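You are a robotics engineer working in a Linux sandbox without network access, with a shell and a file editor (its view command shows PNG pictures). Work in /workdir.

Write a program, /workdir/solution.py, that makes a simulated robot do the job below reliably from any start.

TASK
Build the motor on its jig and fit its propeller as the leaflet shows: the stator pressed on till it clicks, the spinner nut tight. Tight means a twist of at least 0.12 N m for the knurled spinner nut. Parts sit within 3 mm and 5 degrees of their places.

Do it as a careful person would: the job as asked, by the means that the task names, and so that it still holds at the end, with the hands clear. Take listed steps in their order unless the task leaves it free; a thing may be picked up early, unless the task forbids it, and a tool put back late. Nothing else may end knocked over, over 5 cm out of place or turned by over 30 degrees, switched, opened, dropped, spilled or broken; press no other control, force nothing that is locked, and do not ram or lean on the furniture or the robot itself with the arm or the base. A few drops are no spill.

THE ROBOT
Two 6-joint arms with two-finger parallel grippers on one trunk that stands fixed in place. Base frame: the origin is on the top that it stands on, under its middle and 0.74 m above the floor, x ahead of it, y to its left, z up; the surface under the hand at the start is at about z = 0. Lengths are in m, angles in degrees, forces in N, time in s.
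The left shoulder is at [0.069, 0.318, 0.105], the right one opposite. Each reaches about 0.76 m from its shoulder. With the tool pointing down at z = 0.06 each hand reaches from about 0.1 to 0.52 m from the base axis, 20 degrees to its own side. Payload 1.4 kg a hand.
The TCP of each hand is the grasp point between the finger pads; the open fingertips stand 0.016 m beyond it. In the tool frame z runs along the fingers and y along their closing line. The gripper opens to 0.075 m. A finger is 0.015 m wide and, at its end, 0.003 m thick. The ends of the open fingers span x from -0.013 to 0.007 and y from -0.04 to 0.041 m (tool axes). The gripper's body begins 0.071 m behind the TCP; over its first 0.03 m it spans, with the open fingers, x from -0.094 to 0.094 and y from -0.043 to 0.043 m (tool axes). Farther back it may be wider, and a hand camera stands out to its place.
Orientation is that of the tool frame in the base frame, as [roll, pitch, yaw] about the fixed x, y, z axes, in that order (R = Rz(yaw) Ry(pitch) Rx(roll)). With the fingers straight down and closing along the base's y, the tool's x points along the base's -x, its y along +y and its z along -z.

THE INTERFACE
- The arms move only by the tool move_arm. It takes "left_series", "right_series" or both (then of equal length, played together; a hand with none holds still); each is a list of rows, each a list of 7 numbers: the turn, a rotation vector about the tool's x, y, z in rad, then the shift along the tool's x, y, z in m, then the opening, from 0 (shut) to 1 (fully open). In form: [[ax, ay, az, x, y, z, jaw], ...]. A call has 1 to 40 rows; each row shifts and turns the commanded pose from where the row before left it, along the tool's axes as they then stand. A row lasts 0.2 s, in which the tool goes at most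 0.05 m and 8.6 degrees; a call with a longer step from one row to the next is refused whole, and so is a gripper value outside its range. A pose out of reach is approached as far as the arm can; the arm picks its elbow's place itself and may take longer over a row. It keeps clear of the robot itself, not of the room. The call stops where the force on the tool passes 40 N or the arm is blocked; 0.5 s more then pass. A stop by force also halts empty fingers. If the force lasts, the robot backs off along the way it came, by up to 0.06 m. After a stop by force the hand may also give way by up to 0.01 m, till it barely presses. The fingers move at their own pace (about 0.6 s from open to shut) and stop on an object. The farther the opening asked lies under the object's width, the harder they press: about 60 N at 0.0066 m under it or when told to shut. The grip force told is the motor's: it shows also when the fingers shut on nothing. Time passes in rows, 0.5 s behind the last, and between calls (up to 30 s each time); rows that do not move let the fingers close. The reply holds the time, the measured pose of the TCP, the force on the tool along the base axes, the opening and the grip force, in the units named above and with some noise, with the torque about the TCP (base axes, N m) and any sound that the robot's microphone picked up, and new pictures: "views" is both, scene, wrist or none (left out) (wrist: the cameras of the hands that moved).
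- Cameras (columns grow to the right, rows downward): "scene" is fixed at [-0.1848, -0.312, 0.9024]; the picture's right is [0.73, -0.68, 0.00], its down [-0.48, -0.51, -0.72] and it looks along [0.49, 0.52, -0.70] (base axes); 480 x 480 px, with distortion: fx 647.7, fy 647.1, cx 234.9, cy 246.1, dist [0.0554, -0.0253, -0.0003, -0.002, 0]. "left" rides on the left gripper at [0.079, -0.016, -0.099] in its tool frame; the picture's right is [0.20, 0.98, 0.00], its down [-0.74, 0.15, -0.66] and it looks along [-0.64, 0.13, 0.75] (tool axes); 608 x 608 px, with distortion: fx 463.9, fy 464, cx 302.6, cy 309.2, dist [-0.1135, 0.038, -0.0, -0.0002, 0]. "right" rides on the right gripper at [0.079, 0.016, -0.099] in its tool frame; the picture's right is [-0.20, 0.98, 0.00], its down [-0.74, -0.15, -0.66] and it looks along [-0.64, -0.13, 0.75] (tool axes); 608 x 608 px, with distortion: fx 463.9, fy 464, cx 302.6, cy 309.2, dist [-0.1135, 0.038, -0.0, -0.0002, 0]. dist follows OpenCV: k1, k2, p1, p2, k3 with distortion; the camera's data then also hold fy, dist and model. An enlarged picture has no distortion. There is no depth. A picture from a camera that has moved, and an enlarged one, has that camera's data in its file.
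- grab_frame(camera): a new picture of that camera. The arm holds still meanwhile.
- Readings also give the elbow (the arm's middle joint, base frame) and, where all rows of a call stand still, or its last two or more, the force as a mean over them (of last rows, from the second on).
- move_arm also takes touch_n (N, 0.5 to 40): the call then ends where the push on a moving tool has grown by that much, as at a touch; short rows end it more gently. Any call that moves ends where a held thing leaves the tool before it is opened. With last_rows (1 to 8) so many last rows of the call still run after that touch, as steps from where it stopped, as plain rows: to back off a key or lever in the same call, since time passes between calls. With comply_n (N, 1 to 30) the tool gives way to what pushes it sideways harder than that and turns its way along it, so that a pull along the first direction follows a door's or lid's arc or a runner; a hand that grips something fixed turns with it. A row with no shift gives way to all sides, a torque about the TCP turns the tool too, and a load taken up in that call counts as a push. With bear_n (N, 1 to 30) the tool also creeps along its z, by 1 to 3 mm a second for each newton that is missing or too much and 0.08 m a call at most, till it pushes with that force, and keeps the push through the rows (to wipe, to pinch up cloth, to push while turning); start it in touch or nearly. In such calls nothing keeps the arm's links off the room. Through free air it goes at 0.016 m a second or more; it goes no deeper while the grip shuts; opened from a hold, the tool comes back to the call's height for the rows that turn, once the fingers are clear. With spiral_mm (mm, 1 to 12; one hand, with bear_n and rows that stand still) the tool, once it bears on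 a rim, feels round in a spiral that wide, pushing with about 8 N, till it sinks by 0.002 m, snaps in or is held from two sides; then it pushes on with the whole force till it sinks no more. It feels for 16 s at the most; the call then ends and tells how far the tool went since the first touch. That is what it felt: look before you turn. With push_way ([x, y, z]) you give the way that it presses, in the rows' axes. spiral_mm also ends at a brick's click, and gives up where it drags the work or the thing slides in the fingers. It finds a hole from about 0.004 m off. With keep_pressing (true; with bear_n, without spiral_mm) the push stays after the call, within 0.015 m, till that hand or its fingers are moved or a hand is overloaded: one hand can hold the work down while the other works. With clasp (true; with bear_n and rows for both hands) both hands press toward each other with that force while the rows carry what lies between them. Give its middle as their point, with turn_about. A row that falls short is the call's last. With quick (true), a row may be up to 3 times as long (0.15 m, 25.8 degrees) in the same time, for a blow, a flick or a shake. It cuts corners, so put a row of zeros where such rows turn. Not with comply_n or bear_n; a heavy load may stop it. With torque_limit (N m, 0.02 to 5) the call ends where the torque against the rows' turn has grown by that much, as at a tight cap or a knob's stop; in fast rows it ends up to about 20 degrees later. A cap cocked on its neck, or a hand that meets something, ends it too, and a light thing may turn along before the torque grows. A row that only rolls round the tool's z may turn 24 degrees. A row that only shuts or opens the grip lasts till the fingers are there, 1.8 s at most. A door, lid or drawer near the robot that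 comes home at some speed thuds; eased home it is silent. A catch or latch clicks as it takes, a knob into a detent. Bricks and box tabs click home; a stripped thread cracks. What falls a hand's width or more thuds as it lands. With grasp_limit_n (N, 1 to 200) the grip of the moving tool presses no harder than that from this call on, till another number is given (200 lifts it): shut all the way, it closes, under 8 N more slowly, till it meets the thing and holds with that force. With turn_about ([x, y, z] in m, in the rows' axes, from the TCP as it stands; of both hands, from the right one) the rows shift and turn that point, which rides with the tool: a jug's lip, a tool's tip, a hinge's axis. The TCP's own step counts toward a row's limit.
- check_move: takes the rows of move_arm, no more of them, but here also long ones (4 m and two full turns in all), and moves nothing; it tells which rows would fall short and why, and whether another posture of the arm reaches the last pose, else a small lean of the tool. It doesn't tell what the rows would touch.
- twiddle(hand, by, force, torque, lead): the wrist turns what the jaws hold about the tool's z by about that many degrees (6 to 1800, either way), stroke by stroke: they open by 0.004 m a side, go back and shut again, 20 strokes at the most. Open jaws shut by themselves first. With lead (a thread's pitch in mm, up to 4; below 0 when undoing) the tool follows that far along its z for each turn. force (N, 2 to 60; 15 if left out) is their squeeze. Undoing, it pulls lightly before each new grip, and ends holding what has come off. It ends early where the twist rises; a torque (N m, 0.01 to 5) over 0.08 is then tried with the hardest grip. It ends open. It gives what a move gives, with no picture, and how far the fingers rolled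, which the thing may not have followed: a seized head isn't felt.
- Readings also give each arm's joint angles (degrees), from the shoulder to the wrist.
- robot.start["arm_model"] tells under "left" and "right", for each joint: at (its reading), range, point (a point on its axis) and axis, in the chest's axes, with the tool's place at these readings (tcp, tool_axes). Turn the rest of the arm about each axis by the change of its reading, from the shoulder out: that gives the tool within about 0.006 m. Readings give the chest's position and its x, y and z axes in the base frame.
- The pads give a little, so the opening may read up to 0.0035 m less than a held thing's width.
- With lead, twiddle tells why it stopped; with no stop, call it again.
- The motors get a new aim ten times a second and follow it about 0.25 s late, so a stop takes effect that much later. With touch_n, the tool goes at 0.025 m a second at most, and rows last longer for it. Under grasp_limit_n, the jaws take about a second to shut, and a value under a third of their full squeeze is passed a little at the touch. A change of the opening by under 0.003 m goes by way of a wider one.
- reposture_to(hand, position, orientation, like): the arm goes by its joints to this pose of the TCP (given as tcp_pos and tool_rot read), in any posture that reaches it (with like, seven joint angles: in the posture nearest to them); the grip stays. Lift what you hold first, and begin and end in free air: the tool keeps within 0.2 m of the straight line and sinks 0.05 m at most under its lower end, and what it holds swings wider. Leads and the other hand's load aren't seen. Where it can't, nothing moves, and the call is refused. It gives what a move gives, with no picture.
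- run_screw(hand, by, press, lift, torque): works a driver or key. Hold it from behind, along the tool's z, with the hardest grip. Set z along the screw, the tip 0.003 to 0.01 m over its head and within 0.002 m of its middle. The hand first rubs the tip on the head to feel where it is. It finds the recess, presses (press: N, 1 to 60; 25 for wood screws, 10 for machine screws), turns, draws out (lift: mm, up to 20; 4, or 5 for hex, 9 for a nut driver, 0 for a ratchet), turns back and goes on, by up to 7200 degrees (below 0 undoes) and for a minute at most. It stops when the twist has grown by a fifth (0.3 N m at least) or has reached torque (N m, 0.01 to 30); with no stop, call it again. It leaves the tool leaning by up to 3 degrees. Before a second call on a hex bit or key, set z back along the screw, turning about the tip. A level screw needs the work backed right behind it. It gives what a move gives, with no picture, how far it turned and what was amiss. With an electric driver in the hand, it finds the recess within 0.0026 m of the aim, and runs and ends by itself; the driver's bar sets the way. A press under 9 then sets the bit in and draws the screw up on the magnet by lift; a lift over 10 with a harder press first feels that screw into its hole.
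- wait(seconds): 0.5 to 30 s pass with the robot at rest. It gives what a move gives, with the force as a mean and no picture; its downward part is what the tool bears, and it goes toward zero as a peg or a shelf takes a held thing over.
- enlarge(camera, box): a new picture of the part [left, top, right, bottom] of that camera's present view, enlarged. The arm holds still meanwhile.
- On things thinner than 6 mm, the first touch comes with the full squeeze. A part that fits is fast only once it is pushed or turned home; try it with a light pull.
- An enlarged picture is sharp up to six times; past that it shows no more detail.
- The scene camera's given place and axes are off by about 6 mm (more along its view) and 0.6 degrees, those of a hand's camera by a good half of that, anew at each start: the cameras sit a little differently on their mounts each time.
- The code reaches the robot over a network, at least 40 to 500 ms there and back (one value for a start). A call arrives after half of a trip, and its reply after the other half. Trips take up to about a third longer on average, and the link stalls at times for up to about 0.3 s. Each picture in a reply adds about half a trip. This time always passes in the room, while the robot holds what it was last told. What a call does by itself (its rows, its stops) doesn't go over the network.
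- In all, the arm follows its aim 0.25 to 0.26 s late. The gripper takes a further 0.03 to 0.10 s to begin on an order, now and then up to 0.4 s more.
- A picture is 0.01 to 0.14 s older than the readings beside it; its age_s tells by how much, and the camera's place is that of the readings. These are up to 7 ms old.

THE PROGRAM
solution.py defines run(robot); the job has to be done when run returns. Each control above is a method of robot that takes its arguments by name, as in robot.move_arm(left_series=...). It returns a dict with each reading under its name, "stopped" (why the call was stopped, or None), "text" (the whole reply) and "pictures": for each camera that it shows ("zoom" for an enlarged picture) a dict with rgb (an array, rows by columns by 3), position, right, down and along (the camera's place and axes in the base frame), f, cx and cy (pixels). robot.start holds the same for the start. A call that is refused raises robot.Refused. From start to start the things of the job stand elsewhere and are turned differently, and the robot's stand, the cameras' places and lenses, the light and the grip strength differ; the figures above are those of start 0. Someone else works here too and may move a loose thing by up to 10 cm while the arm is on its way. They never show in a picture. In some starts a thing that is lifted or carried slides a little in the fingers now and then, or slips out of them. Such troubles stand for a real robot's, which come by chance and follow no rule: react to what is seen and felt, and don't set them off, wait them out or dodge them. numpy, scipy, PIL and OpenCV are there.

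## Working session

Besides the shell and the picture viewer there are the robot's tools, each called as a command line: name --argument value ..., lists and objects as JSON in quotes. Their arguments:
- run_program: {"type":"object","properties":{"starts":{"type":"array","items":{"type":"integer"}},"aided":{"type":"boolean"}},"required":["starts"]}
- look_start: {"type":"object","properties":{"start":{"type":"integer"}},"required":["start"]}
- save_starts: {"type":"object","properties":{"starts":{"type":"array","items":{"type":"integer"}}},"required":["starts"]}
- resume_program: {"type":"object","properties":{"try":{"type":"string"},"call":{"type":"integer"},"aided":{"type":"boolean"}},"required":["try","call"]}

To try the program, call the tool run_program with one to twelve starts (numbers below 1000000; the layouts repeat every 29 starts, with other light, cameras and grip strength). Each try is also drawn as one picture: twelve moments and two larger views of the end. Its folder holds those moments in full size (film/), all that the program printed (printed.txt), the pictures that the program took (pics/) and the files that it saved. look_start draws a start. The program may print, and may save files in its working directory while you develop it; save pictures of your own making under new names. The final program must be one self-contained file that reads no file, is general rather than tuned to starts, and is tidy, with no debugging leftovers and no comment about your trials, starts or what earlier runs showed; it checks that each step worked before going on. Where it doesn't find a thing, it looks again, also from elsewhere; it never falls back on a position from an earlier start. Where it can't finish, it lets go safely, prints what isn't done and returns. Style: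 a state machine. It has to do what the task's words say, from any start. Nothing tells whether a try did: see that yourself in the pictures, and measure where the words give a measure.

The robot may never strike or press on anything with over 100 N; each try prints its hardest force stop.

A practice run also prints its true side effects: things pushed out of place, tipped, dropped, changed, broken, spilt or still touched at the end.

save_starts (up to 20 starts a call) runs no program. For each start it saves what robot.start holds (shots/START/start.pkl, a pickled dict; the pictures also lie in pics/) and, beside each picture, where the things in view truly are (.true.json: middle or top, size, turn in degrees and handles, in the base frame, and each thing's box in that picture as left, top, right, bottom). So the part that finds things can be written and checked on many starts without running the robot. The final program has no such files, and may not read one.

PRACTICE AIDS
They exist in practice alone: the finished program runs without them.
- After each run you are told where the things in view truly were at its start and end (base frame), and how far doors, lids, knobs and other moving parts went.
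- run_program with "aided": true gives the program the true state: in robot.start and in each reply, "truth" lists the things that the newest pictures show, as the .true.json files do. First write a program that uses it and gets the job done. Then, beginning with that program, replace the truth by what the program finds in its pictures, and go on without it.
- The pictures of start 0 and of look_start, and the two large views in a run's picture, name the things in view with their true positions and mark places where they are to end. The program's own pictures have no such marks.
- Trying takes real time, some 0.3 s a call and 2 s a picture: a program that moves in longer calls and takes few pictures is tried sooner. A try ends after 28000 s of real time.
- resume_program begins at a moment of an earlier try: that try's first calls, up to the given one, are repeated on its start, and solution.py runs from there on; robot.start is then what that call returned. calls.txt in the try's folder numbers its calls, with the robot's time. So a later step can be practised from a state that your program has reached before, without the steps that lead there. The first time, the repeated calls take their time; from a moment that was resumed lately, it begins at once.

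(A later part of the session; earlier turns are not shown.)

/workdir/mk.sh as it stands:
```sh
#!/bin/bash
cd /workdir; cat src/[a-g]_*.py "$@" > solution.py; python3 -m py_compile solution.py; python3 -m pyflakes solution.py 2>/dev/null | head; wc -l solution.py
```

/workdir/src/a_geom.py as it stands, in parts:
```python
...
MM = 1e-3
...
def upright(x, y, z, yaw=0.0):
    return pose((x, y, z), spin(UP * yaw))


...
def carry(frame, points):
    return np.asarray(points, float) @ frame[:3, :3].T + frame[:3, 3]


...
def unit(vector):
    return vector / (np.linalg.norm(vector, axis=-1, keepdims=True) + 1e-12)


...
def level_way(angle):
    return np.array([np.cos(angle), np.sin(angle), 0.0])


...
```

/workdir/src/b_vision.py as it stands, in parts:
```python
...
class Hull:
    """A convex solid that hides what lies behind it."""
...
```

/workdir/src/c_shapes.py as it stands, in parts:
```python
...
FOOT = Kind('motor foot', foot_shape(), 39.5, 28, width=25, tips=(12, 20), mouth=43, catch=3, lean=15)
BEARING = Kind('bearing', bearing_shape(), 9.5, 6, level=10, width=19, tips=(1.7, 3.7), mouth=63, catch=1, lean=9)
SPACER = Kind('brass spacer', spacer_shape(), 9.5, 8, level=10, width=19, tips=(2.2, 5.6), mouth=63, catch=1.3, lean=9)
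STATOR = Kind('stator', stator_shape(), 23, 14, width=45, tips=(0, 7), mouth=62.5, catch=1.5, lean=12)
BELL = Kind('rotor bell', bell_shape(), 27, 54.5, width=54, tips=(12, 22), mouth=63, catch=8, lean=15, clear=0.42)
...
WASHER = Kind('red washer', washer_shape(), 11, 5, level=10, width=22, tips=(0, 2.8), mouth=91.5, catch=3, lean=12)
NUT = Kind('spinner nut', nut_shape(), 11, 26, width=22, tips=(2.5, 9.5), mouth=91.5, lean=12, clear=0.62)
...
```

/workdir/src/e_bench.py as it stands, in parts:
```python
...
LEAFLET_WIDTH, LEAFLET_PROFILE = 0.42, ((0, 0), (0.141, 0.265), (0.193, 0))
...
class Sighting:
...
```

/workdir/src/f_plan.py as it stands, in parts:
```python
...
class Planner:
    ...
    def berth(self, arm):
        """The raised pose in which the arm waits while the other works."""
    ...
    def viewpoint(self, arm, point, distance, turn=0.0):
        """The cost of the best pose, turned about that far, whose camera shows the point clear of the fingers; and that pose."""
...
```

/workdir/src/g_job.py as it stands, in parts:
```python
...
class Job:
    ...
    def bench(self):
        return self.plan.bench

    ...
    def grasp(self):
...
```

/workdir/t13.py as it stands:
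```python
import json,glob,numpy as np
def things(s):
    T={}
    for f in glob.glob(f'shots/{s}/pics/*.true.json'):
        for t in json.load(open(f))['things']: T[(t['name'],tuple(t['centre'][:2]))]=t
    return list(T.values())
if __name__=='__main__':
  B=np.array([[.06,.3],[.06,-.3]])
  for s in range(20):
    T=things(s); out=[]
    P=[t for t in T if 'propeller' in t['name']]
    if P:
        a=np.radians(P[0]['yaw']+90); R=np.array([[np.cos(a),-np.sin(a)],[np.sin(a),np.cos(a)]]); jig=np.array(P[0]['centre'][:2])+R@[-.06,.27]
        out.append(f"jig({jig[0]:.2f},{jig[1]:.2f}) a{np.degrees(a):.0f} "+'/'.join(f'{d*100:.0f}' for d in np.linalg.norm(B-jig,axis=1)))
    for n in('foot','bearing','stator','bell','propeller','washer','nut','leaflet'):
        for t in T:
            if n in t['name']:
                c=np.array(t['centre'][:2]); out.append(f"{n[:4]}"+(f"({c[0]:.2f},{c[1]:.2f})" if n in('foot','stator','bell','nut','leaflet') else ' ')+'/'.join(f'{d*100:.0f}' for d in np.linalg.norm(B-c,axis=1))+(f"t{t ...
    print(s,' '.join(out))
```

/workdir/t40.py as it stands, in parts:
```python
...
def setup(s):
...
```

```bash
cd /workdir; cat src/c_shapes.py; python3 t13.py 2>&1 | head -40
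```

```text
# ---------------------------------------------------------------- the gripper

def fingertips():
    """The outline of the fully open fingertips, in the tool's frame."""
    shape = Shape(0.4)
    for side in (-1, 1):
        inward = np.array([0.0, -side, 0.0])
        for start, end, outward, weight in (
                ((4.25, 0.0, 14.7), (-4.05, 0.0, 14.7), inward, 2),
                ((-7.05, 0.0, 13.06), (-20.98, 0.05, -2.3), inward, 1),
                ((5.57, 3.18, 12.7), (5.5, 6.06, -3.3), -inward, 1),
                ((5.05, 0.15, 14.7), (5.05, 0.75, 14.7), UP, 5),
                ((5.25, 1.3, 15.2), (5.25, 1.9, 15.2), UP, 5)):
            ends = [(x, side * (37.5 + y), z) for x, y, z in (start, end)]
            shape.line(*ends, -LIGHT, outward, weight)
    return shape


@lru_cache(maxsize=None)
def gripper(opening):
    """What the fingers, so many millimetres apart, and the palm hide from the hand's camera."""
    shape = Shape(1.0).solid(block((-100, 30), (-100, 100), (-110, -64)))
    tip = [(6, -0.3, 15.8), (-6, -0.3, 15.8), (6, 3.5, 15.8), (-6, 3.5, 15.8)]
    knee = [(7.5, -0.3, -12), (-29, -0.3, -12), (7.5, 8.5, -12), (-29, 8.5, -12)]
    root = [(13, 0, -66), (-64, 0, -66), (13, 30, -66), (-64, 30, -66)]
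    for side in (-1, 1):
        for corners in (tip + knee, knee + root):
            shape.solid(Hull([(x, side * (opening / 2 + y), z) for x, y, z in corners]))
    return shape


@lru_cache(maxsize=None)
def hand_sections(opening):
    """Points on the fingertips, fingers, palm, camera and gripper body, in the tool's frame."""
    def fingers(*layers):
        return [(x, side * (opening / 2 + y), z) for z, back, front, thickness in layers
                for x in np.linspace(back, front, 3) for y in (0, thickness) for side in (-1, 1)]

    sections = (fingers((16, -6, 6, 3.5), (2, -17, 7, 6), (-12, -29, 7.5, 8.5)),
                fingers((-12, -29, 7.5, 8.5), (-32, -55, 9, 12), (-52, -92, 10, 16), (-66, -94, 10, 16)),
                [*product((-90, -44, 2), (-43, 0, 43), (-68, -88)), *product((-95,), (-20, 20), (-110,))],
                [*product((70, 100), (-30, 0, 30), (-92, -121)), *product((0, 35), (-14, 14), (-102, -124))],
                np.vstack([ring(32, z, 6) - (44, 0, 0) for z in (-90, -130, -166)]))
    return [np.array(list(points)) * MM for points in sections]


WRIST_HOUSING = np.array([(x, y, z - 166) for x in (-78, -143) for z, y, _ in ring(33, 0, 8)]) * MM


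# ---------------------------------------------------------------- the parts, each with z = 0 at its underside

def turned(angle, x, y, z):
    c, s = np.cos(angle * DEG), np.sin(angle * DEG)
    return c * x - s * y, s * x + c * y, z


def square(half):
    return [(half, -half), (half, half), (-half, half), (-half, -half)]


def jig_shape():
    shape = Shape(2.5, 90).outline(square(59.7), 6.6, -LIGHT, side=FAR).flank((42, 10), (42, 32), YELLOW)
    shape.circle(42.0, 34.0, YELLOW, side=FAR).circle(42.1, 34.6, LIGHT, side=NEAR, weight=0.5)
    shape.circle(42.0, 8.0, LIGHT, side=NEAR)
    for at in square(49.5):
        shape.circle(3.86, 8.4, LIGHT, at)
    for angle in range(0, 360, 90):
        shape.flank((2.1, 36), (2.1, 41), -YELLOW, turned(angle, 33, 0, 0)[:2])
    shape.band('cream', 0.8, 22, 35).band('cream', 0.8, 37, 35).band('black', 0.35, 53, 7).band('mat', 0.3, 95, 0)
    shape.patches('black', 0.55, [*ring(62, 7, 4, 45), *ring(66, 7, 4, 33), *ring(66, 7, 4, 57)])
    return shape.solid(Barrel(41.5, 8, 33.5), block((-59, 59), (-59, 59), (0, 7)))


def foot_shape(rim=ANY, holes=True):
    shape = Shape(1.5, 90).circle(12.47, 27.65).circle(9.71, 27.05).flank((12.47, 14), (12.47, 26))
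    shape.circle(14.5, 11.1, side=FAR).flank((14.5, 5), (14.5, 9))
    for angle in range(0, 360, 90):
        hole = turned(angle, 33, 0, 0)[:2]
        if holes:
            shape.circle(2.32, 4, ANY, hole, weight=2)
        shape.circle(6.35, 4, rim, hole, (angle - 85, angle + 85)).circle(21.94, 4, rim, arc=(angle + 22, angle + 68))
        shape.line(turned(angle, 22, -6.5, 4), turned(angle, 33, -6.5, 4), rim)
        shape.line(turned(angle, 33, 6.5, 4), turned(angle, 22, 6.5, 4), rim)
    shape.band('steel', 0.7, 18, 4).band('mat', 0.5, 46, 0)
    shape.patches('steel', 0.7, ring(27, 4, 4)).patches('mat', 0.5, ring(33, 0, 4, 45))
    shape.solid(block((-38, 38), (-6, 6), (0, 3.6)), block((-6, 6), (-38, 38), (0, 3.6)))
    return shape.solid(Barrel(12.1, 0, 27.4, 10.2), Barrel(14.1, 0, 10.8, 10.2), Barrel(21.5, 0, 3.6))


def seat_shape():
    """The jig with the foot on it."""
    return jig_shape().include(foot_shape(-YELLOW, holes=False), 35)


def bearing_shape():
    shape = Shape(0.6).circle(7.94, 5.85, WARM).circle(5.37, 5.85, -WARM)
    shape.circle(9.14, 6.25, side=FAR).circle(9.42, 0.58, side=NEAR).flank((9.42, 0.6), (9.42, 5.4))
    return shape.band('seal', 0.5, 6.7, 6).band('mat', 0.2, 32, -5).solid(Barrel(9.2, 0, 5.6, 3.8))


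def spacer_shape():
    shape = Shape(0.6).circle(9.39, 7.61, YELLOW, side=FAR).circle(9.39, 0.3, YELLOW, side=NEAR)
    shape.circle(6.49, 7.61, side=NEAR).flank((9.29, 0.6), (9.29, 7.3), YELLOW)
    return shape.band('brass', 0.5, 7.8, 8).band('backdrop', 0.5, 16, 4).band('mat', 0.2, 32, -5).solid(Barrel(9.1, 0, 7.4, 6.7))


def stator_shape():
    shape = Shape(1.0, 30).circle(14.75, 14, weight=0.5).circle(12.85, 13.95).circle(12.85, 0.45, side=FAR)
    for angle in range(0, 360, 30):
        shape.line(turned(angle, 22.3, -4, 12.26), turned(angle, 22.3, 4, 12.26), side=NEAR)
        shape.line(turned(angle, 20.5, -3, 13.75), turned(angle, 20.5, 3, 13.75), WARM)
        shape.line(turned(angle, 14.95, 2.5, 13.75), turned(angle, 14.95, -2.5, 13.75), WARM)
    shape.band('copper', 0.5, 17.8, 14).band('mat', 0.3, 32, 0)
    return shape.solid(Barrel(20.0, 0, 13.5, 13.2), Barrel(21.9, 1, 12, 13.2))


def bell_shape():
    shape = Shape(1.5, 60).circle(27, 31, side=FAR).circle(27, 19.4, side=NEAR).flank((27, 4), (27, 30))
    shape.circle(11.06, 34.8).flank((3.1, 37), (3.1, 53), WARM, weight=2)
    for angle in range(0, 360, 60):
        shape.circle(4.94, 31, ANY, turned(angle, 17.6, 0, 0)[:2])
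    shape.band('teal', 0.7, 24.5, 31).band('mat', 0.2, 40, 0)
    return shape.solid(Barrel(26.6, 3, 30.5), Barrel(10.6, 30, 34.4), Barrel(2.6, 33, 54))


# Along a blade: distance from the hub's middle, half the chord, and rise of the high edge.
BLADE = ((14, 5.9, 3.5), (48, 12.4, 4.0), (80, 10.7, 2.5), (107, 7.9, 1.26), (118, 6.2, 0.9), (127, 2.0, 0.3))


def blade_edges():
    return [[(end * side * half, end * out, 5 - side * rise) for out, half, rise in BLADE] for end in (-1, 1) for side in (-1, 1)]


def hub_shape():
    """The propeller, as it is measured from close by."""
    shape = Shape(0.6).circle(11.0, 9.9, side=NEAR).circle(3.33, 9.6)
    for arc in ((-45, 45), (135, 225)):
        shape.circle(11.0, 9.7, -LIGHT, arc=arc, side=FAR).circle(10.85, 0.0, -LIGHT, arc=arc, side=NEAR)
    return shape.solid(Barrel(10.5, 0, 9.5, 3.7))


def propeller_shape():
    shape, edges = Shape(2.5, 180).include(hub_shape(), 0), np.array(blade_edges())
    for edge in edges:
        for start, end in zip(edge, edge[1:-1]):
            shape.line(start, end, -LIGHT if abs(end[1]) < 110 else ANY, np.array([np.sign(end[0]), 0.0, 0.0]))
    for end in (-1, 1):
        shape.line((-7, end * 107, 5), (7, end * 107, 5), -LIGHT, np.array([0.0, end, 0.0]), weight=3)
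    shape.band('black', 0.7, 7.5, 10).band('mat', 0.3, 55, -10)
    shape.patches('black', 0.85, [(0, y, 5) for y in (-95, -75, -50, -25, 25, 50, 75, 95)])
    shape.patches('mat', 0.5, list(product((-22, 22), (-95, -60, 60, 95), (5,))))
    return shape.patches('cream', 0.0, [(0, y, 5) for y in (-120, -112, 112, 120)])


def blades_shape():
    """What the propeller hides."""
    edges = np.array(blade_edges())
    return hub_shape().solid(*(Hull(blade[:, k:k + 2].reshape(-1, 3) * (1.15, 1, 1))
                               for blade in (edges[:2], edges[2:]) for k in range(len(BLADE) - 1)))


def washer_shape():
    shape = Shape(0.6).circle(10.98, 4.65, WARM, side=FAR).circle(10.98, 0.37, WARM, side=NEAR)
    shape.circle(3.23, 4.65, side=NEAR).flank((10.9, 0.6), (10.9, 4.4), WARM)
    return shape.band('red', 0.7, 7, 5).band('mat', 0.2, 32, -5).solid(Barrel(10.6, 0, 4.5, 3.7))


def nut_shape():
    shape = Shape(0.8).circle(11, 12, side=NEAR).circle(11, 0.0, side=NEAR).flank((11, 1), (11, 11))
    shape.flank((11, 12), (9.14, 17)).flank((9.14, 17), (7.2, 21.5)).circle(2.0, 26.3)
    shape.band('steel', 0.7, 6, 12).band('mat', 0.75, 24, 8).band('mat', 0.6, 32, 8)
    return shape.solid(Barrel(10.5, 0, 11.5), Barrel(8.5, 11, 17), Barrel(6, 17, 21))


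class Kind:
    """A kind of part. It is described in millimetres and degrees.

    level: about where its underside lies before it is used.
    width, tips: what the fingers span, and the range of heights over its underside at which they may end.
    mouth, catch: the height of its underside as it meets the motor, and how much lower it is surely on its way.
    lean: how far the hand may lean while fitting it.
    clear, blur: the share of its edges that a picture must show, and how far its height may still be misjudged.
    shape, outline, cover: how it looks from close by and from afar, and what it hides.
    """

    def __init__(self, name, shape, radius, height, level=0, width=0, tips=(0, 0), mouth=0, catch=0, lean=0,
                 clear=0.5, blur=1.5, outline=None, cover=None):
        self.name, self.shape, self.outline, self.cover = name, shape, outline or shape, cover or shape
        self.radius, self.height, self.level = radius * MM, height * MM, level * MM
        self.width, self.tips, self.leeway = width * MM, np.mean(tips) * MM, np.ptp(tips) / 2 * MM
        self.mouth, self.catch = mouth * MM, catch * MM
        self.lean, self.clear, self.blur = lean * DEG, clear, blur * MM
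        self.skin = np.vstack([ring(radius, 0, 6), ring(radius, height, 6)]) * MM


JIG = Kind('jig', jig_shape(), 70, 43, clear=0.4)
SEAT = Kind('jig with the foot', seat_shape(), 56, 63, clear=0.3)
FOOT = Kind('motor foot', foot_shape(), 39.5, 28, width=25, tips=(12, 20), mouth=43, catch=3, lean=15)
BEARING = Kind('bearing', bearing_shape(), 9.5, 6, level=10, width=19, tips=(1.7, 3.7), mouth=63, catch=1, lean=9)
SPACER = Kind('brass spacer', spacer_shape(), 9.5, 8, level=10, width=19, tips=(2.2, 5.6), mouth=63, catch=1.3, lean=9)
STATOR = Kind('stator', stator_shape(), 23, 14, width=45, tips=(0, 7), mouth=62.5, catch=1.5, lean=12)
BELL = Kind('rotor bell', bell_shape(), 27, 54.5, width=54, tips=(12, 22), mouth=63, catch=8, lean=15, clear=0.42)
PROPELLER = Kind('propeller', hub_shape(), 11, 10, level=12, width=22, tips=(0, 7), mouth=91.5, catch=4.5, lean=18,
                 blur=4.0, outline=propeller_shape(), cover=blades_shape())
WASHER = Kind('red washer', washer_shape(), 11, 5, level=10, width=22, tips=(0, 2.8), mouth=91.5, catch=3, lean=12)
NUT = Kind('spinner nut', nut_shape(), 11, 26, width=22, tips=(2.5, 9.5), mouth=91.5, lean=12, clear=0.62)
PROPELLER.skin = np.vstack([PROPELLER.skin, np.reshape(blade_edges(), (-1, 3)) * MM])
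PARTS = (FOOT, BEARING, SPACER, STATOR, BELL, PROPELLER, WASHER, NUT)
RINGS = (BEARING, SPACER, WASHER)

# The leaflet's steps, each with the height of the part's underside when it is home.
STEPS = ((FOOT, 0.035), (BEARING, 0.043), (SPACER, 0.049), (BEARING, 0.057), (STATOR, 0.046),
         (BELL, 0.037), (PROPELLER, 0.072), (WASHER, 0.082), (NUT, 0.087))
0 jig(0.33,0.30) a0 27/66 foot(0.28,0.70)46/102 bear 44/96 bear 37/87 stat(0.22,0.23)17/55 bell(0.29,0.45)28/79 prop 42/47 wash 35/82 nut(0.47,0.10)45/57
1 jig(0.28,-0.10) a0 46/30 foot(0.03,0.14)17/44 bear 27/57 bear 32/48 stat(0.24,0.12)25/46 bell(0.15,-0.11)42/21 prop 73/29 wash 35/44 nut(0.21,-0.39)70/17 leaf(0.49,-0.17)64/45
2 jig(0.33,-0.05) a0 44/37 foot(0.17,0.05)27/37 bear 31/64 bear 34/55 stat(0.35,0.05)38/46 bell(0.51,-0.26)71/45 prop 70/33 wash 36/51 nut(0.25,-0.15)49/24 leaf(0.60,0.07)59/66
3 jig(0.28,0.25) a0 22/59 foot(0.12,0.58)29/88 bear 36/89 bear 30/80 stat(0.41,0.56)43/92 bell(0.40,0.17)36/58 prop 42/39 wash 28/75 nut(0.39,0.23)34/63
4 jig(0.33,-0.05) a0 44/37 foot(0.24,0.07)29/42 bear 31/63t38 bear 35/53 stat(0.16,-0.21)52/13 bell(0.47,-0.06)55/47 prop 70/33 wash 36/51 nut(0.34,-0.16)54/31 leaf(0.65,-0.06)69/63
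5 jig(0.33,0.05) a0 37/44 foot(0.14,0.16)16/47 bear 31/73 bear 31/64 stat(0.19,-0.04)37/29 bell(0.30,0.18)27/54 prop 61/34 wash 32/59 nut(0.34,-0.32)68/28 leaf(0.61,0.06)60/66
6 jig(0.28,-0.10) a0 46/30 foot(0.02,0.12)18/42 bear 27/57 bear 32/48 stat(0.13,-0.02)33/29 bell(0.25,-0.24)57/20 prop 73/29 wash 35/44 nut(0.35,-0.21)59/30 leaf(0.56,-0.01)59/57
7 jig(0.33,0.10) a0 33/48 foot(0.15,0.12)20/43 bear 33/78 bear 31/68 stat(0.43,0.07)44/52 bell(0.53,-0.20)69/48 prop 57/35 wash 31/64 nut(0.40,-0.00)46/45 leaf(0.60,0.16)56/71
8 jig(0.33,-0.15) a0 52/31 foot(0.21,0.11)24/44 bear 34/56 bear 38/48 stat(0.17,-0.21)53/14 bell(0.45,-0.09)55/44 prop 79/35 wash 43/43 leaf(0.64,-0.20)76/58
9 jig(0.23,0.20) a0 20/53 foot(0.12,0.51)22/81 bear 30/84 bear 23/74 stat(0.28,0.62)39/95 bell(0.35,-0.01)43/41 prop 43/32 wash 22/69 nut(0.28,0.09)31/45 leaf(0.50,0.33)44/77
10 jig(0.33,-0.15) a0 52/31 foot(0.28,-0.03)39/35 bear 34/56 bear 39/47 stat(0.16,-0.03)34/29 bell(0.17,-0.14)45/19 prop 79/35 wash 43/43 nut(0.16,-0.49)80/22 leaf(0.55,-0.19)69/51
11 jig(0.33,0.05) a0 37/44 foot(0.20,0.12)22/44 bear 31/73 bear 31/64 stat(0.18,-0.07)39/26 bell(0.23,-0.26)58/17 prop 61/34 wash 32/59 nut(0.33,-0.16)53/30 leaf(0.58,0.01)60/61
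12 jig(0.33,0.20) a0 29/57 foot(0.23,0.57)32/89 bear 37/87 bear 33/77 stat(0.23,0.31)17/64 bell(0.45,-0.01)49/48 prop 49/40 wash 31/73 nut(0.19,-0.04)37/29 leaf(0.60,0.16)56/71
13 jig(0.34,0.09) a-45 35/48 foot(0.42,0.40)37/79 bear 53/78 bear 46/68 stat(0.32,0.22)27/59 bell(0.39,0.17)36/58 prop 47/20 wash 44/63 nut(0.10,0.07)23/37 leaf(0.43,-0.16)59/40
14 jig(0.33,-0.05) a0 44/37 foot(0.25,0.18)22/52 bear 31/63t34 bear 34/55 stat(0.42,-0.13)56/40 bell(0.19,-0.05)37/28 prop 70/33 wash 36/51 nut(0.34,-0.20)57/30 leaf(0.56,-0.12)65/54
15 jig(0.28,0.20) a0 24/55 foot(0.16,0.48)21/78 bear 33/85 bear 28/75 stat(0.14,0.38)11/68 bell(0.10,-0.03)33/27 prop 46/36 wash 26/71 nut(0.40,0.11)39/53 leaf(0.56,0.10)53/64
16 jig(0.33,-0.05) a0 44/37 foot(0.17,-0.05)37/27 bear 31/64 bear 34/55 bell(0.46,-0.24)67/40 prop 70/33 wash 36/51 nut(0.23,-0.15)48/23 leaf(0.62,0.06)61/66
17 jig(0.33,0.05) a0 37/44 foot(0.20,0.16)20/48 bear 31/73 bear 31/64 stat(0.28,-0.05)41/33 bell(0.14,-0.01)32/30 prop 61/34 wash 32/61t30 nut(0.23,-0.29)62/17 leaf(0.58,0.02)59/61
18 jig(0.33,0.25) a0 27/61 foot(0.10,0.56)27/86 bear 41/92 bear 35/83 stat(0.19,0.21)16/53 bell(0.18,0.07)26/39 prop 46/43 wash 33/77 nut(0.45,0.12)43/57
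19 jig(0.28,0.25) a0 22/59 foot(0.42,0.49)41/87 bear 37/90 bear 30/80 stat(0.16,0.45)18/76 bell(0.41,0.27)35/67 prop 42/39 wash 29/77t27 nut(0.19,-0.07)39/27
```

```bash
cd /workdir; cat > t41.py <<'EOF'
exec(open('t40.py').read().rsplit("if __name__",1)[0])
KINDS={'foot':FOOT,'bearing':BEARING,'spacer':SPACER,'stator':STATOR,'bell':BELL,'propeller':PROPELLER,'washer':WASHER,'nut':NUT}
def leaflet(plan):
    if not plan.L: return
    L=plan.L[0]; c=np.array(L['centre']); 
    yaw=np.radians(L['yaw'])
    # choose the direction that points away from the robot
    for k in range(4):
        y=yaw+k*np.pi/2
        if level_way(y)@unit(c*(1,1,0))>0.7: break
    f=upright(*(c[:2]-level_way(y)[:2]*0.07),0,y)
    corners=[(x,side*LEAFLET_WIDTH/2,z) for x,z in LEAFLET_PROFILE for side in(-1,1)]
    plan.bench.leaflet=Hull(carry(f,corners)/MM)
import sys
for s in map(int,sys.argv[1:]):
    plan,B,H=setup(s); leaflet(plan)
    if s==1: print(plan.L)
    for a in plan.arms: a._tool=plan.berth(a)
    for t in plan.T:
        k=[K for n,K in KINDS.items() if t['name'].endswith(n)]
        if k: plan.bench.sightings.append(Sighting(k[0],upright(*t['centre'][:2],k[0].level,np.radians(t['yaw']+90)),1))
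    out=[]
    t0=time.time()
    for seen in plan.bench.sightings:
        g=[plan.grasp(B,seen.kind,seen.frame,True)[0],plan.grasp(B,seen.kind,seen.frame,False)[0],plan.grasp(H,seen.kind,seen.frame,False)[0]]
        v=[plan.viewpoint(a,seen.place,0.23)[0] for a in (B,H)]
        out.append(f"{seen.kind.name.split()[-1][:4]} g{np.round(g,1)} v{np.round(v,1)}")
    print(s,B.side,round(time.time()-t0,1),' | '.join(out))
EOF
timeout 500 python3 t41.py 1 4 6 8 13 15 2>&1 | tail -20
```

```text
[{'name': 'leaflet', 'centre': [0.493, -0.169, 0.133], 'size': [0.42, 0.193, 0.265], 'yaw': -84.0, 'tilt': 0, 'foot_top_z': [0.0, 0.265]}]
1 right 2.4 foot g[0.7 0.5 0.3] v[1.1 1.2] | bear g[inf 1.1 0. ] v[1.2 0.2] | bear g[0.4 0.4 0. ] v[0.7 0.2] | spac g[inf 0.8 0. ] v[0.9 0.2] | bell g[0.1 0.  0.2] v[0.2 0.3] | prop g[0.2 0.  inf] v[0.2 3.1] | wash g[0.3 0.2 0.1] v[0.5 0.2] | stat g[0.3 0.2 0. ] v[0.5 0.2] | nut g[0.  0.1 inf] v[0.2 3.4]
4 right 2.0 foot g[0.3 0.1 0. ] v[0.3 0.2] | bear g[inf inf 0.1] v[1.7 0.2] | bear g[inf 0.9 0.1] v[0.9 0.2] | spac g[inf 1.3 0.1] v[1.4 0.2] | bell g[0.5 0.3 0.9] v[0.5 0.9] | prop g[0.4 0.  inf] v[0.2 2.2] | wash g[1.8 0.7 0.1] v[0.7 0.2] | stat g[0.4 0.2 0.9] v[0.2 0.7] | nut g[0.2 0.  0.8] v[0.2 0.9]
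6 right 2.6 foot g[0.3 0.2 0.4] v[1.1 1.4] | bear g[inf 1.1 0. ] v[1.2 0.2] | bear g[0.4 0.4 0. ] v[0.7 0.2] | spac g[inf 0.8 0. ] v[0.9 0.2] | bell g[0.1 0.  1.1] v[0.2 1.2] | prop g[0.2 0.  inf] v[0.2 3.1] | wash g[0.3 0.2 0.1] v[0.5 0.2] | stat g[0.1 0.  0. ] v[0.2 0.2] | nut g[1.4 1.5 2.5] v[0.2 1.2]
8 right 1.9 foot g[0.3 0.2 0. ] v[0.3 0.2] | bear g[inf  1.  0.] v[0.9 0.2] | bear g[0.4 0.4 0.1] v[0.7 0.3] | spac g[inf 0.7 0.1] v[0.7 0.2] | bell g[0.3 0.2 0.9] v[0.5 0.9] | prop g[0.2 0.  inf] v[0.2 3.7] | wash g[0.3 0.2 0.1] v[0.5 0.3] | stat g[0.3 0.2 0.9] v[0.2 0.7]
13 left 2.5 foot g[0.2 0.1 inf] v[0.2 3.7] | bear g[inf 0.8 inf] v[0.9 3.7] | bear g[0.4 0.3 inf] v[0.5 1.9] | spac g[0.7 0.5 inf] v[0.7 3.1] | bell g[0.2 0.1 1.1] v[0.2 1.2] | prop g[0.5 0.2 0. ] v[0.5 0.2] | wash g[0.3 0.2 inf] v[0.5 1.7] | stat g[0.2 0.1 1.2] v[0.2 1.2] | nut g[0.2 0.1 0.1] v[0.2 0.6]
15 left 4.0 foot g[0.1 0.  inf] v[0.2 4.6] | bear g[0.1 0.  inf] v[0.2 6. ] | bear g[0.1 0.  inf] v[0.2 3.4] | spac g[0.1 0.  inf] v[0.2 3.7] | bell g[1.4 1.1 1. ] v[0.8 0.8] | prop g[0.4 0.3 0.1] v[0.5 0.2] | wash g[0.1 0.  inf] v[0.2 2.2] | stat g[0.6 0.5 inf] v[1.1 3.5] | nut g[0.1 0.1 0.8] v[0.3 0.9]
```

```bash
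cd /workdir; ./mk.sh xg.py
```

```text
2341 solution.py
```

run_program --starts '[1,15,3]' --aided true

```text
start 1: the program ran to its end; ended at 1206 s after 842 calls; force stops 0; side effects: none; picture: runs/026_start1/film.png
truly, at the start (base frame, m): motor foot middle [0.025, 0.136, 0.014], turned 79.0 degrees; ball bearing middle [0.318, 0.213, 0.017], turned -90.0 degrees; ball bearing middle [0.318, 0.109, 0.017], turned -90.0 degrees; brass spacer middle [0.318, 0.161, 0.018], turned -90.0 degrees; rotor bell middle [0.155, -0.113, 0.027], turned -108.0 degrees; black propeller middle [0.338, -0.37, 0.019], turned -90.0 degrees; red washer middle [0.318, 0.057, 0.017], turned -90.0 degrees; copper wound stator middle [0.241, 0.122, 0.007], turned 48.0 degrees; knurled spinner nut middle [0.21, -0.388, 0.013], turned 107.0 degrees; leaflet middle [0.493, -0.169, 0.133], turned -84.0 degrees; ear defenders middle [0.568, 0.38, 0.041], turned -70.0 degrees; sticky notes middle [0.608, -0.57, 0.005], turned -78.0 degrees
truly, at the end (base frame, m): motor foot middle [0.278, -0.1, 0.049], turned 180.0 degrees; ball bearing middle [0.278, -0.1, 0.06], turned -123.0 degrees; rotor bell middle [0.278, -0.1, 0.064], turned -81.0 degrees; black propeller middle [0.277, -0.1, 0.077], turned 92.0 degrees; red washer middle [0.278, -0.1, 0.084], turned -82.0 degrees; copper wound stator middle [0.278, -0.1, 0.053], turned 25.0 degrees; knurled spinner nut middle [0.278, -0.1, 0.1], turned -39.0 degrees; leaflet middle [0.493, -0.169, 0.133], turned -84.0 degrees
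The motor is built and its nut is tight.

start 15: the program ran to its end; ended at 1082 s after 849 calls; force stops 0; side effects: none; picture: runs/026_start15/film.png
truly, at the start (base frame, m): motor foot middle [0.162, 0.478, 0.014], turned -179.0 degrees; ball bearing middle [0.318, 0.513, 0.017], turned -90.0 degrees; ball bearing middle [0.318, 0.409, 0.017], turned -90.0 degrees; brass spacer middle [0.318, 0.461, 0.018], turned -90.0 degrees; rotor bell middle [0.105, -0.03, 0.027], turned -161.0 degrees; black propeller middle [0.338, -0.07, 0.019], turned -90.0 degrees; red washer middle [0.318, 0.357, 0.017], turned -90.0 degrees; copper wound stator middle [0.14, 0.379, 0.007], turned -123.0 degrees; knurled spinner nut middle [0.401, 0.112, 0.013], turned -29.0 degrees; sticky notes middle [0.608, -0.27, 0.005], turned -78.0 degrees; ear defenders middle [0.568, 0.68, 0.041], turned -70.0 degrees; leaflet middle [0.555, 0.105, 0.133], turned -88.0 degrees
truly, at the end (base frame, m): motor foot middle [0.278, 0.2, 0.049], turned 90.0 degrees; rotor bell middle [0.278, 0.201, 0.064], turned -130.0 degrees; black propeller middle [0.279, 0.201, 0.077], turned 91.0 degrees; red washer middle [0.279, 0.201, 0.084], turned -89.0 degrees; copper wound stator middle [0.278, 0.2, 0.053], turned -131.0 degrees; knurled spinner nut middle [0.278, 0.201, 0.1], turned 160.0 degrees; sticky notes middle [0.608, -0.27, 0.005], turned -78.0 degrees; leaflet middle [0.555, 0.105, 0.133], turned -88.0 degrees; ear defenders middle [0.568, 0.68, 0.041], turned -70.0 degrees
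GRASP: the left arm has come too near to the robot itself
GRASP: the left arm has come too near to the robot itself
GRASP: the left arm has come too near to the robot itself
GRASP: the left arm has come too near to the robot itself
GRASP: the left arm has come too near to the robot itself
GRASP: the left arm has come too near to the robot itself
GRASP: the left arm has come too near to the robot itself
The motor is built and its nut is tight.

start 3: the program ran to its end; ended at 800 s after 546 calls; force stops 0; side effects: none; picture: runs/026_start3/film.png
truly, at the start (base frame, m): motor foot middle [0.125, 0.578, 0.014], turned -70.0 degrees; ball bearing middle [0.32, 0.546, 0.008], turned -90.0 degrees; ball bearing middle [0.318, 0.459, 0.017], turned -90.0 degrees; brass spacer middle [0.318, 0.511, 0.018], turned -90.0 degrees; rotor bell middle [0.398, 0.17, 0.027], turned 110.0 degrees; black propeller middle [0.338, -0.02, 0.019], turned -90.0 degrees; red washer middle [0.318, 0.407, 0.017], turned -90.0 degrees; copper wound stator middle [0.405, 0.556, 0.007], turned -52.0 degrees; knurled spinner nut middle [0.393, 0.233, 0.013], turned -98.0 degrees; sticky notes middle [0.608, -0.22, 0.005], turned -78.0 degrees; ear defenders middle [0.568, 0.73, 0.041], turned -70.0 degrees
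truly, at the end (base frame, m): motor foot middle [0.278, 0.25, 0.049], turned 180.0 degrees; rotor bell middle [0.277, 0.251, 0.064], turned -131.0 degrees; black propeller middle [0.277, 0.251, 0.077], turned -13.0 degrees; red washer middle [0.278, 0.251, 0.084], turned 167.0 degrees; copper wound stator middle [0.278, 0.25, 0.053], turned -101.0 degrees; knurled spinner nut middle [0.393, 0.233, 0.013], turned -98.0 degrees; leaflet middle [0.555, 0.193, 0.133], turned -87.0 degrees; sticky notes middle [0.608, -0.22, 0.005], turned -78.0 degrees
FIND: the spinner nut is not to be found
Not done: fit the spinner nut, tighten the nut, set the propeller square
```

```bash
cd /workdir; grep -nE "== (SCREW|BRACE|TIGHTEN|ALIGN|FINISH)|PROBE|TRUTH|wedge|nut turned|TROUBLE|blades" runs/026_start1/out.txt | sed -n 1,140p | cut -c1-260
```

```text
324: 619.0    blades [ 328.9 -364.7   13.6] [-2.1  1.6] 1.8
355: 673.3    blades [270.7 -94.3  74.2] [-1.1  0.4] -44.9
438: 791.4 == SCREW spinner nut
445: 817.7    nut turned 209.2 False total 155
446: 817.7    TRUTH nut (-90.0, 0.103) bell (150.0, 0.064) washer (148.0, 0.084) prop (-38.0, 0.077)
447: 817.7 == SCREW spinner nut
451: 838.6    nut turned 209.2 False total 364
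452: 838.6    TRUTH nut (61.0, 0.103) bell (147.0, 0.064) washer (145.0, 0.084) prop (-41.0, 0.077)
453: 838.6 == SCREW spinner nut
457: 859.6    nut turned 209.8 False total 573
458: 859.6    TRUTH nut (-149.0, 0.102) bell (141.0, 0.064) washer (139.0, 0.084) prop (-48.0, 0.077)
459: 859.6 == SCREW spinner nut
463: 880.8    nut turned 209.5 False total 783
464: 880.8    TRUTH nut (2.0, 0.102) bell (137.0, 0.064) washer (134.0, 0.084) prop (-52.0, 0.077)
465: 880.8 == SCREW spinner nut
469: 902.0    nut turned 209.0 False total 992
470: 902.0    TRUTH nut (153.0, 0.101) bell (134.0, 0.064) washer (132.0, 0.084) prop (-54.0, 0.077)
471: 902.0 == SCREW spinner nut
475: 923.0    nut turned 209.1 False total 1202
476: 923.0    TRUTH nut (-56.0, 0.1) bell (130.0, 0.064) washer (128.0, 0.084) prop (-58.0, 0.077)
477: 923.0 == SCREW spinner nut
481: 942.8    nut turned 168.4 False total 1411
482: 942.8    TRUTH nut (136.0, 0.1) bell (68.0, 0.064) washer (65.0, 0.084) prop (-121.0, 0.077)
483: 942.8 == SCREW spinner nut
484: 942.8    TRUTH nut (136.0, 0.1) bell (68.0, 0.064) washer (65.0, 0.084) prop (-121.0, 0.077)
485: 942.8 == BRACE spinner nut
490: 950.4    blades [270.3 -92.6  74.6] [-2.6 -0.2] -27.7
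497: 970.8    nut turned 23.0 False total 1579
502: 974.4    blades [269.3 -93.5  74.8] [-1.4  1.5] -50.9
509:1004.3    TRUTH nut (104.0, 0.1) bell (36.0, 0.064) washer (36.0, 0.085) prop (-150.0, 0.077)
510:1004.3    wedge tips [-15.6  13.5  51.4] r 20.7 dip 33.2 roll 1.6 low 25.8 w 35.3 F [-12.7, 18.9, 10.8] T [0.12, -0.11, 0.08] stroke [-18. -22. -87.]
517:1025.1    nut turned 10.3 True total 1579
518:1025.1    PROBE 0.06 10.3 True nut (93.0, 0.1) bell (35.0, 0.064) washer (35.0, 0.085) prop (-151.0, 0.077) set()
519:1025.1    wedge tips [-15.2  13.6  51.1] r 20.4 dip 33.8 roll 2.3 low 26.6 w 35.8 F [-12.6, 18.4, 10.6] T [0.12, -0.12, 0.07] stroke [-18. -22. -87.]
523:1038.6    nut turned 1.8 True total 1579
524:1038.6    PROBE 0.1 1.8 True nut (91.0, 0.101) bell (35.0, 0.064) washer (35.0, 0.085) prop (-151.0, 0.077) set()
525:1038.6    wedge tips [-15.   13.5  50.9] r 20.2 dip 33.9 roll 2.4 low 26.6 w 35.8 F [-12.2, 18.4, 11.1] T [0.16, -0.14, 0.08] stroke [-18. -22. -87.]
529:1051.9    nut turned 5.3 True total 1579
530:1051.9    PROBE 0.15 5.3 True nut (86.0, 0.101) bell (34.0, 0.065) washer (34.0, 0.085) prop (-151.0, 0.077) set()
531:1051.9    wedge tips [-14.9  13.5  50.7] r 20.1 dip 34.1 roll 2.5 low 26.9 w 35.9 F [-12.7, 19.6, 10.7] T [0.18, -0.15, 0.01] stroke [-18. -22. -87.]
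535:1067.3    nut turned 11.9 True total 1579
536:1067.3    PROBE 0.2 11.9 True nut (74.0, 0.101) bell (32.0, 0.065) washer (33.0, 0.085) prop (-153.0, 0.077) set()
537:1067.3    wedge tips [-14.7  13.5  50.3] r 20.0 dip 34.2 roll 2.7 low 26.7 w 35.8 F [-12.3, 19.4, 12.0] T [0.22, -0.13, -0.02] stroke [-18. -22. -87.]
539:1076.8    PROBE UNDO 0.05 False 9.9 nut (74.0, 0.101) bell (32.0, 0.064) washer (33.0, 0.085) prop (-153.0, 0.077)
546:1095.8    nut turned 3.9 True total 1579
547:1095.8    PROBE 0.26 3.9 True nut (74.0, 0.101) bell (32.0, 0.065) washer (32.0, 0.085) prop (-154.0, 0.077) set()
548:1095.8    wedge tips [-14.5  13.5  50. ] r 19.8 dip 34.4 roll 2.9 low 26.8 w 36.2 F [-12.6, 19.3, 11.8] T [0.24, -0.16, -0.02] stroke [-18. -22. -87.]
552:1113.3    nut turned 18.6 True total 1579
553:1113.3    PROBE 0.33 18.6 True nut (74.0, 0.1) bell (32.0, 0.064) washer (24.0, 0.085) prop (-162.0, 0.077) set()
554:1113.3    wedge tips [-13.4  14.2  46.9] r 19.6 dip 35.2 roll 4.0 low 25.4 w 36.9 F [-11.8, 20.5, 11.0] T [0.3, -0.14, -0.33] stroke [-18. -22. -87.]
558:1132.5    nut turned 27.3 True total 1579
559:1132.5    PROBE 0.42 27.3 True nut (60.0, 0.1) bell (18.0, 0.064) washer (11.0, 0.085) prop (-175.0, 0.077) set()
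560:1132.5    wedge tips [-13.8  16.4  46.6] r 21.4 dip 35.8 roll 3.9 low 26.7 w 35.6 F [-12.7, 20.6, 12.4] T [0.42, -0.18, -0.1] stroke [-18. -22. -87.]
564:1150.2    nut turned 20.3 True total 1579
565:1150.2    PROBE 0.55 20.3 True nut (44.0, 0.1) bell (1.0, 0.064) washer (0.0, 0.085) prop (174.0, 0.077) set()
566:1150.2    wedge tips [-12.9  21.5  46.2] r 25.0 dip 36.7 roll 3.3 low 28.7 w 34.2 F [-11.6, 22.1, 14.9] T [0.4, 0.23, -0.21] stroke [-18. -22. -87.]
567:1150.2 == ALIGN spinner nut
573:1167.2    blades [271.1 -94.3  73.8] [-0.4  1.9] 84.9
580:1190.0    nut turned 81.4 False total 1579
585:1194.3    blades [270.2 -92.1  73.5] [-1.8 -0.1] 4.7
586:1194.3 == FINISH spinner nut
```

```bash
cd /workdir; grep -nE "== (SCREW|BRACE|TIGHTEN|ALIGN|FINISH)|PROBE|TRUTH|wedge|nut turned|TROUBLE|blades" runs/026_start15/out.txt | sed -n 1,140p | cut -c1-260
```

```text
176: 253.3 !! TROUBLE GRASP the left arm has come too near to the robot itself 
188: 270.4 !! TROUBLE GRASP the left arm has come too near to the robot itself 
201: 287.2 !! TROUBLE GRASP the left arm has come too near to the robot itself 
214: 308.4 !! TROUBLE GRASP the left arm has come too near to the robot itself 
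229: 328.0 !! TROUBLE GRASP the left arm has come too near to the robot itself 
242: 347.2 !! TROUBLE GRASP the left arm has come too near to the robot itself 
255: 365.5 !! TROUBLE GRASP the left arm has come too near to the robot itself 
366: 531.3    blades [341.7 -77.3  15.9] [-3.1  2.2] 178.5
398: 578.5    blades [282.4 198.3  76.7] [0.4 0. ] 66.0
485: 686.1 == SCREW spinner nut
492: 709.9    nut turned 209.4 False total 156
493: 709.9    TRUTH nut (111.0, 0.103) bell (179.0, 0.064) washer (150.0, 0.084) prop (-31.0, 0.077)
494: 709.9 == SCREW spinner nut
498: 738.0    nut turned 209.1 False total 365
499: 738.0    TRUTH nut (-98.0, 0.102) bell (177.0, 0.064) washer (148.0, 0.084) prop (-33.0, 0.077)
500: 738.0 == SCREW spinner nut
504: 765.3    nut turned 209.2 False total 574
505: 765.3    TRUTH nut (53.0, 0.102) bell (173.0, 0.064) washer (144.0, 0.084) prop (-37.0, 0.077)
506: 765.3 == SCREW spinner nut
510: 788.3    nut turned 209.1 False total 783
511: 788.3    TRUTH nut (-156.0, 0.101) bell (170.0, 0.064) washer (138.0, 0.084) prop (-41.0, 0.077)
512: 788.3 == SCREW spinner nut
516: 815.2    nut turned 209.2 False total 992
517: 815.2    TRUTH nut (-6.0, 0.101) bell (167.0, 0.064) washer (135.0, 0.084) prop (-44.0, 0.077)
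518: 815.2 == SCREW spinner nut
522: 834.5    nut turned 209.5 False total 1202
523: 834.5    TRUTH nut (145.0, 0.1) bell (164.0, 0.064) washer (133.0, 0.084) prop (-47.0, 0.077)
524: 834.5 == SCREW spinner nut
528: 858.3    nut turned 167.7 False total 1411
529: 858.3    TRUTH nut (-23.0, 0.1) bell (25.0, 0.064) washer (-5.0, 0.084) prop (175.0, 0.077)
530: 858.3 == SCREW spinner nut
531: 858.3    TRUTH nut (-23.0, 0.1) bell (25.0, 0.064) washer (-5.0, 0.084) prop (175.0, 0.077)
532: 858.3 == BRACE spinner nut
537: 864.2    blades [282.  200.1  75.3] [0.1 1.6] 84.0
544: 881.9    nut turned 27.4 False total 1579
549: 885.1    blades [282.4 199.1  74.4] [-0.5 -0.4] 56.6
556: 907.8    TRUTH nut (-63.0, 0.1) bell (-15.0, 0.064) washer (-37.0, 0.085) prop (143.0, 0.077)
557: 907.8    wedge tips [-17.4 -15.9  44.7] r 23.6 dip 36.4 roll -1.2 low 27.3 w 33.3 F [-12.0, -19.5, 10.6] T [0.07, -0.11, -0.33] stroke [-18.  91.  41.]
564: 924.5    nut turned 3.2 True total 1579
565: 924.5    PROBE 0.06 3.2 True nut (-66.0, 0.1) bell (-15.0, 0.064) washer (-37.0, 0.085) prop (143.0, 0.077) set()
566: 924.5    wedge tips [-17.3 -15.8  44.6] r 23.5 dip 36.9 roll -1.2 low 28.5 w 33.3 F [-11.4, -20.0, 10.9] T [0.08, -0.12, -0.39] stroke [-18.  91.  41.]
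570: 937.0    nut turned 3.8 True total 1579
571: 937.0    PROBE 0.1 3.8 True nut (-70.0, 0.1) bell (-15.0, 0.064) washer (-37.0, 0.085) prop (143.0, 0.077) set()
572: 937.0    wedge tips [-17.4 -15.8  44.6] r 23.4 dip 37.1 roll -1.2 low 29.0 w 33.3 F [-13.0, -19.8, 10.6] T [0.09, -0.17, -0.43] stroke [-18.  91.  41.]
576: 948.6    nut turned 5.4 True total 1579
577: 948.6    PROBE 0.15 5.4 True nut (-75.0, 0.1) bell (-15.0, 0.064) washer (-37.0, 0.085) prop (143.0, 0.077) set()
578: 948.6    wedge tips [-17.3 -15.8  44.6] r 23.5 dip 37.2 roll -1.3 low 29.2 w 33.3 F [-12.0, -20.4, 11.6] T [0.08, -0.12, -0.38] stroke [-18.  91.  41.]
582: 960.5    nut turned 7.3 True total 1579
583: 960.5    PROBE 0.2 7.3 True nut (-82.0, 0.1) bell (-16.0, 0.064) washer (-38.0, 0.085) prop (142.0, 0.077) set()
584: 960.5    wedge tips [-17.4 -15.7  44.5] r 23.4 dip 37.4 roll -1.3 low 29.6 w 33.3 F [-12.7, -19.3, 10.6] T [0.1, -0.15, -0.44] stroke [-18.  91.  41.]
586: 965.4    PROBE UNDO 0.05 True 0.3 nut (-81.0, 0.1) bell (-15.0, 0.064) washer (-38.0, 0.085) prop (142.0, 0.077)
588: 970.2    PROBE UNDO 0.1 True 0.2 nut (-81.0, 0.101) bell (-15.0, 0.064) washer (-38.0, 0.085) prop (142.0, 0.077)
590: 975.0    PROBE UNDO 0.15 True 0.6 nut (-81.0, 0.101) bell (-15.0, 0.064) washer (-37.0, 0.085) prop (143.0, 0.077)
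592: 983.0    PROBE UNDO 0.2 False 8.8 nut (-72.0, 0.101) bell (-13.0, 0.064) washer (-35.0, 0.085) prop (145.0, 0.077)
596:1003.2    nut turned 31.3 True total 1579
597:1003.2    PROBE 0.26 31.3 True nut (-103.0, 0.1) bell (-32.0, 0.064) washer (-55.0, 0.085) prop (125.0, 0.077) set()
598:1003.2    wedge tips [-17.7 -16.4  44.4] r 24.1 dip 37.8 roll -1.3 low 30.4 w 33.6 F [-12.9, -19.6, 11.4] T [0.09, -0.11, -0.46] stroke [-18.  91.  41.]
602:1020.7    nut turned 39.7 False total 1579
603:1020.7    PROBE 0.33 39.7 False nut (-144.0, 0.1) bell (-73.0, 0.064) washer (-68.0, 0.085) prop (112.0, 0.077) set()
604:1020.7    wedge tips [-17.5 -15.8  44.3] r 23.6 dip 38.0 roll -1.4 low 30.9 w 33.6 F [-12.8, -19.8, 11.7] T [0.03, -0.08, -0.44] stroke [-18.  91.  41.]
608:1036.4    nut turned 33.3 False total 1579
609:1036.4    PROBE 0.33 33.3 False nut (-177.0, 0.1) bell (-106.0, 0.064) washer (-65.0, 0.085) prop (115.0, 0.077) set()
610:1036.4    wedge tips [-17.4 -15.8  44.2] r 23.5 dip 38.1 roll -1.5 low 31.0 w 33.6 F [-13.8, -19.2, 12.2] T [-0.02, -0.12, -0.45] stroke [-18.  91.  41.]
611:1036.4 == ALIGN spinner nut
617:1051.6    blades [283.7 199.9  73.9] [-2.2 -0.8] 24.1
624:1068.9    nut turned 23.7 False total 1579
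629:1072.1    blades [284.1 200.   73.6] [-1.7 -0.2] 1.0
630:1072.1 == FINISH spinner nut
```

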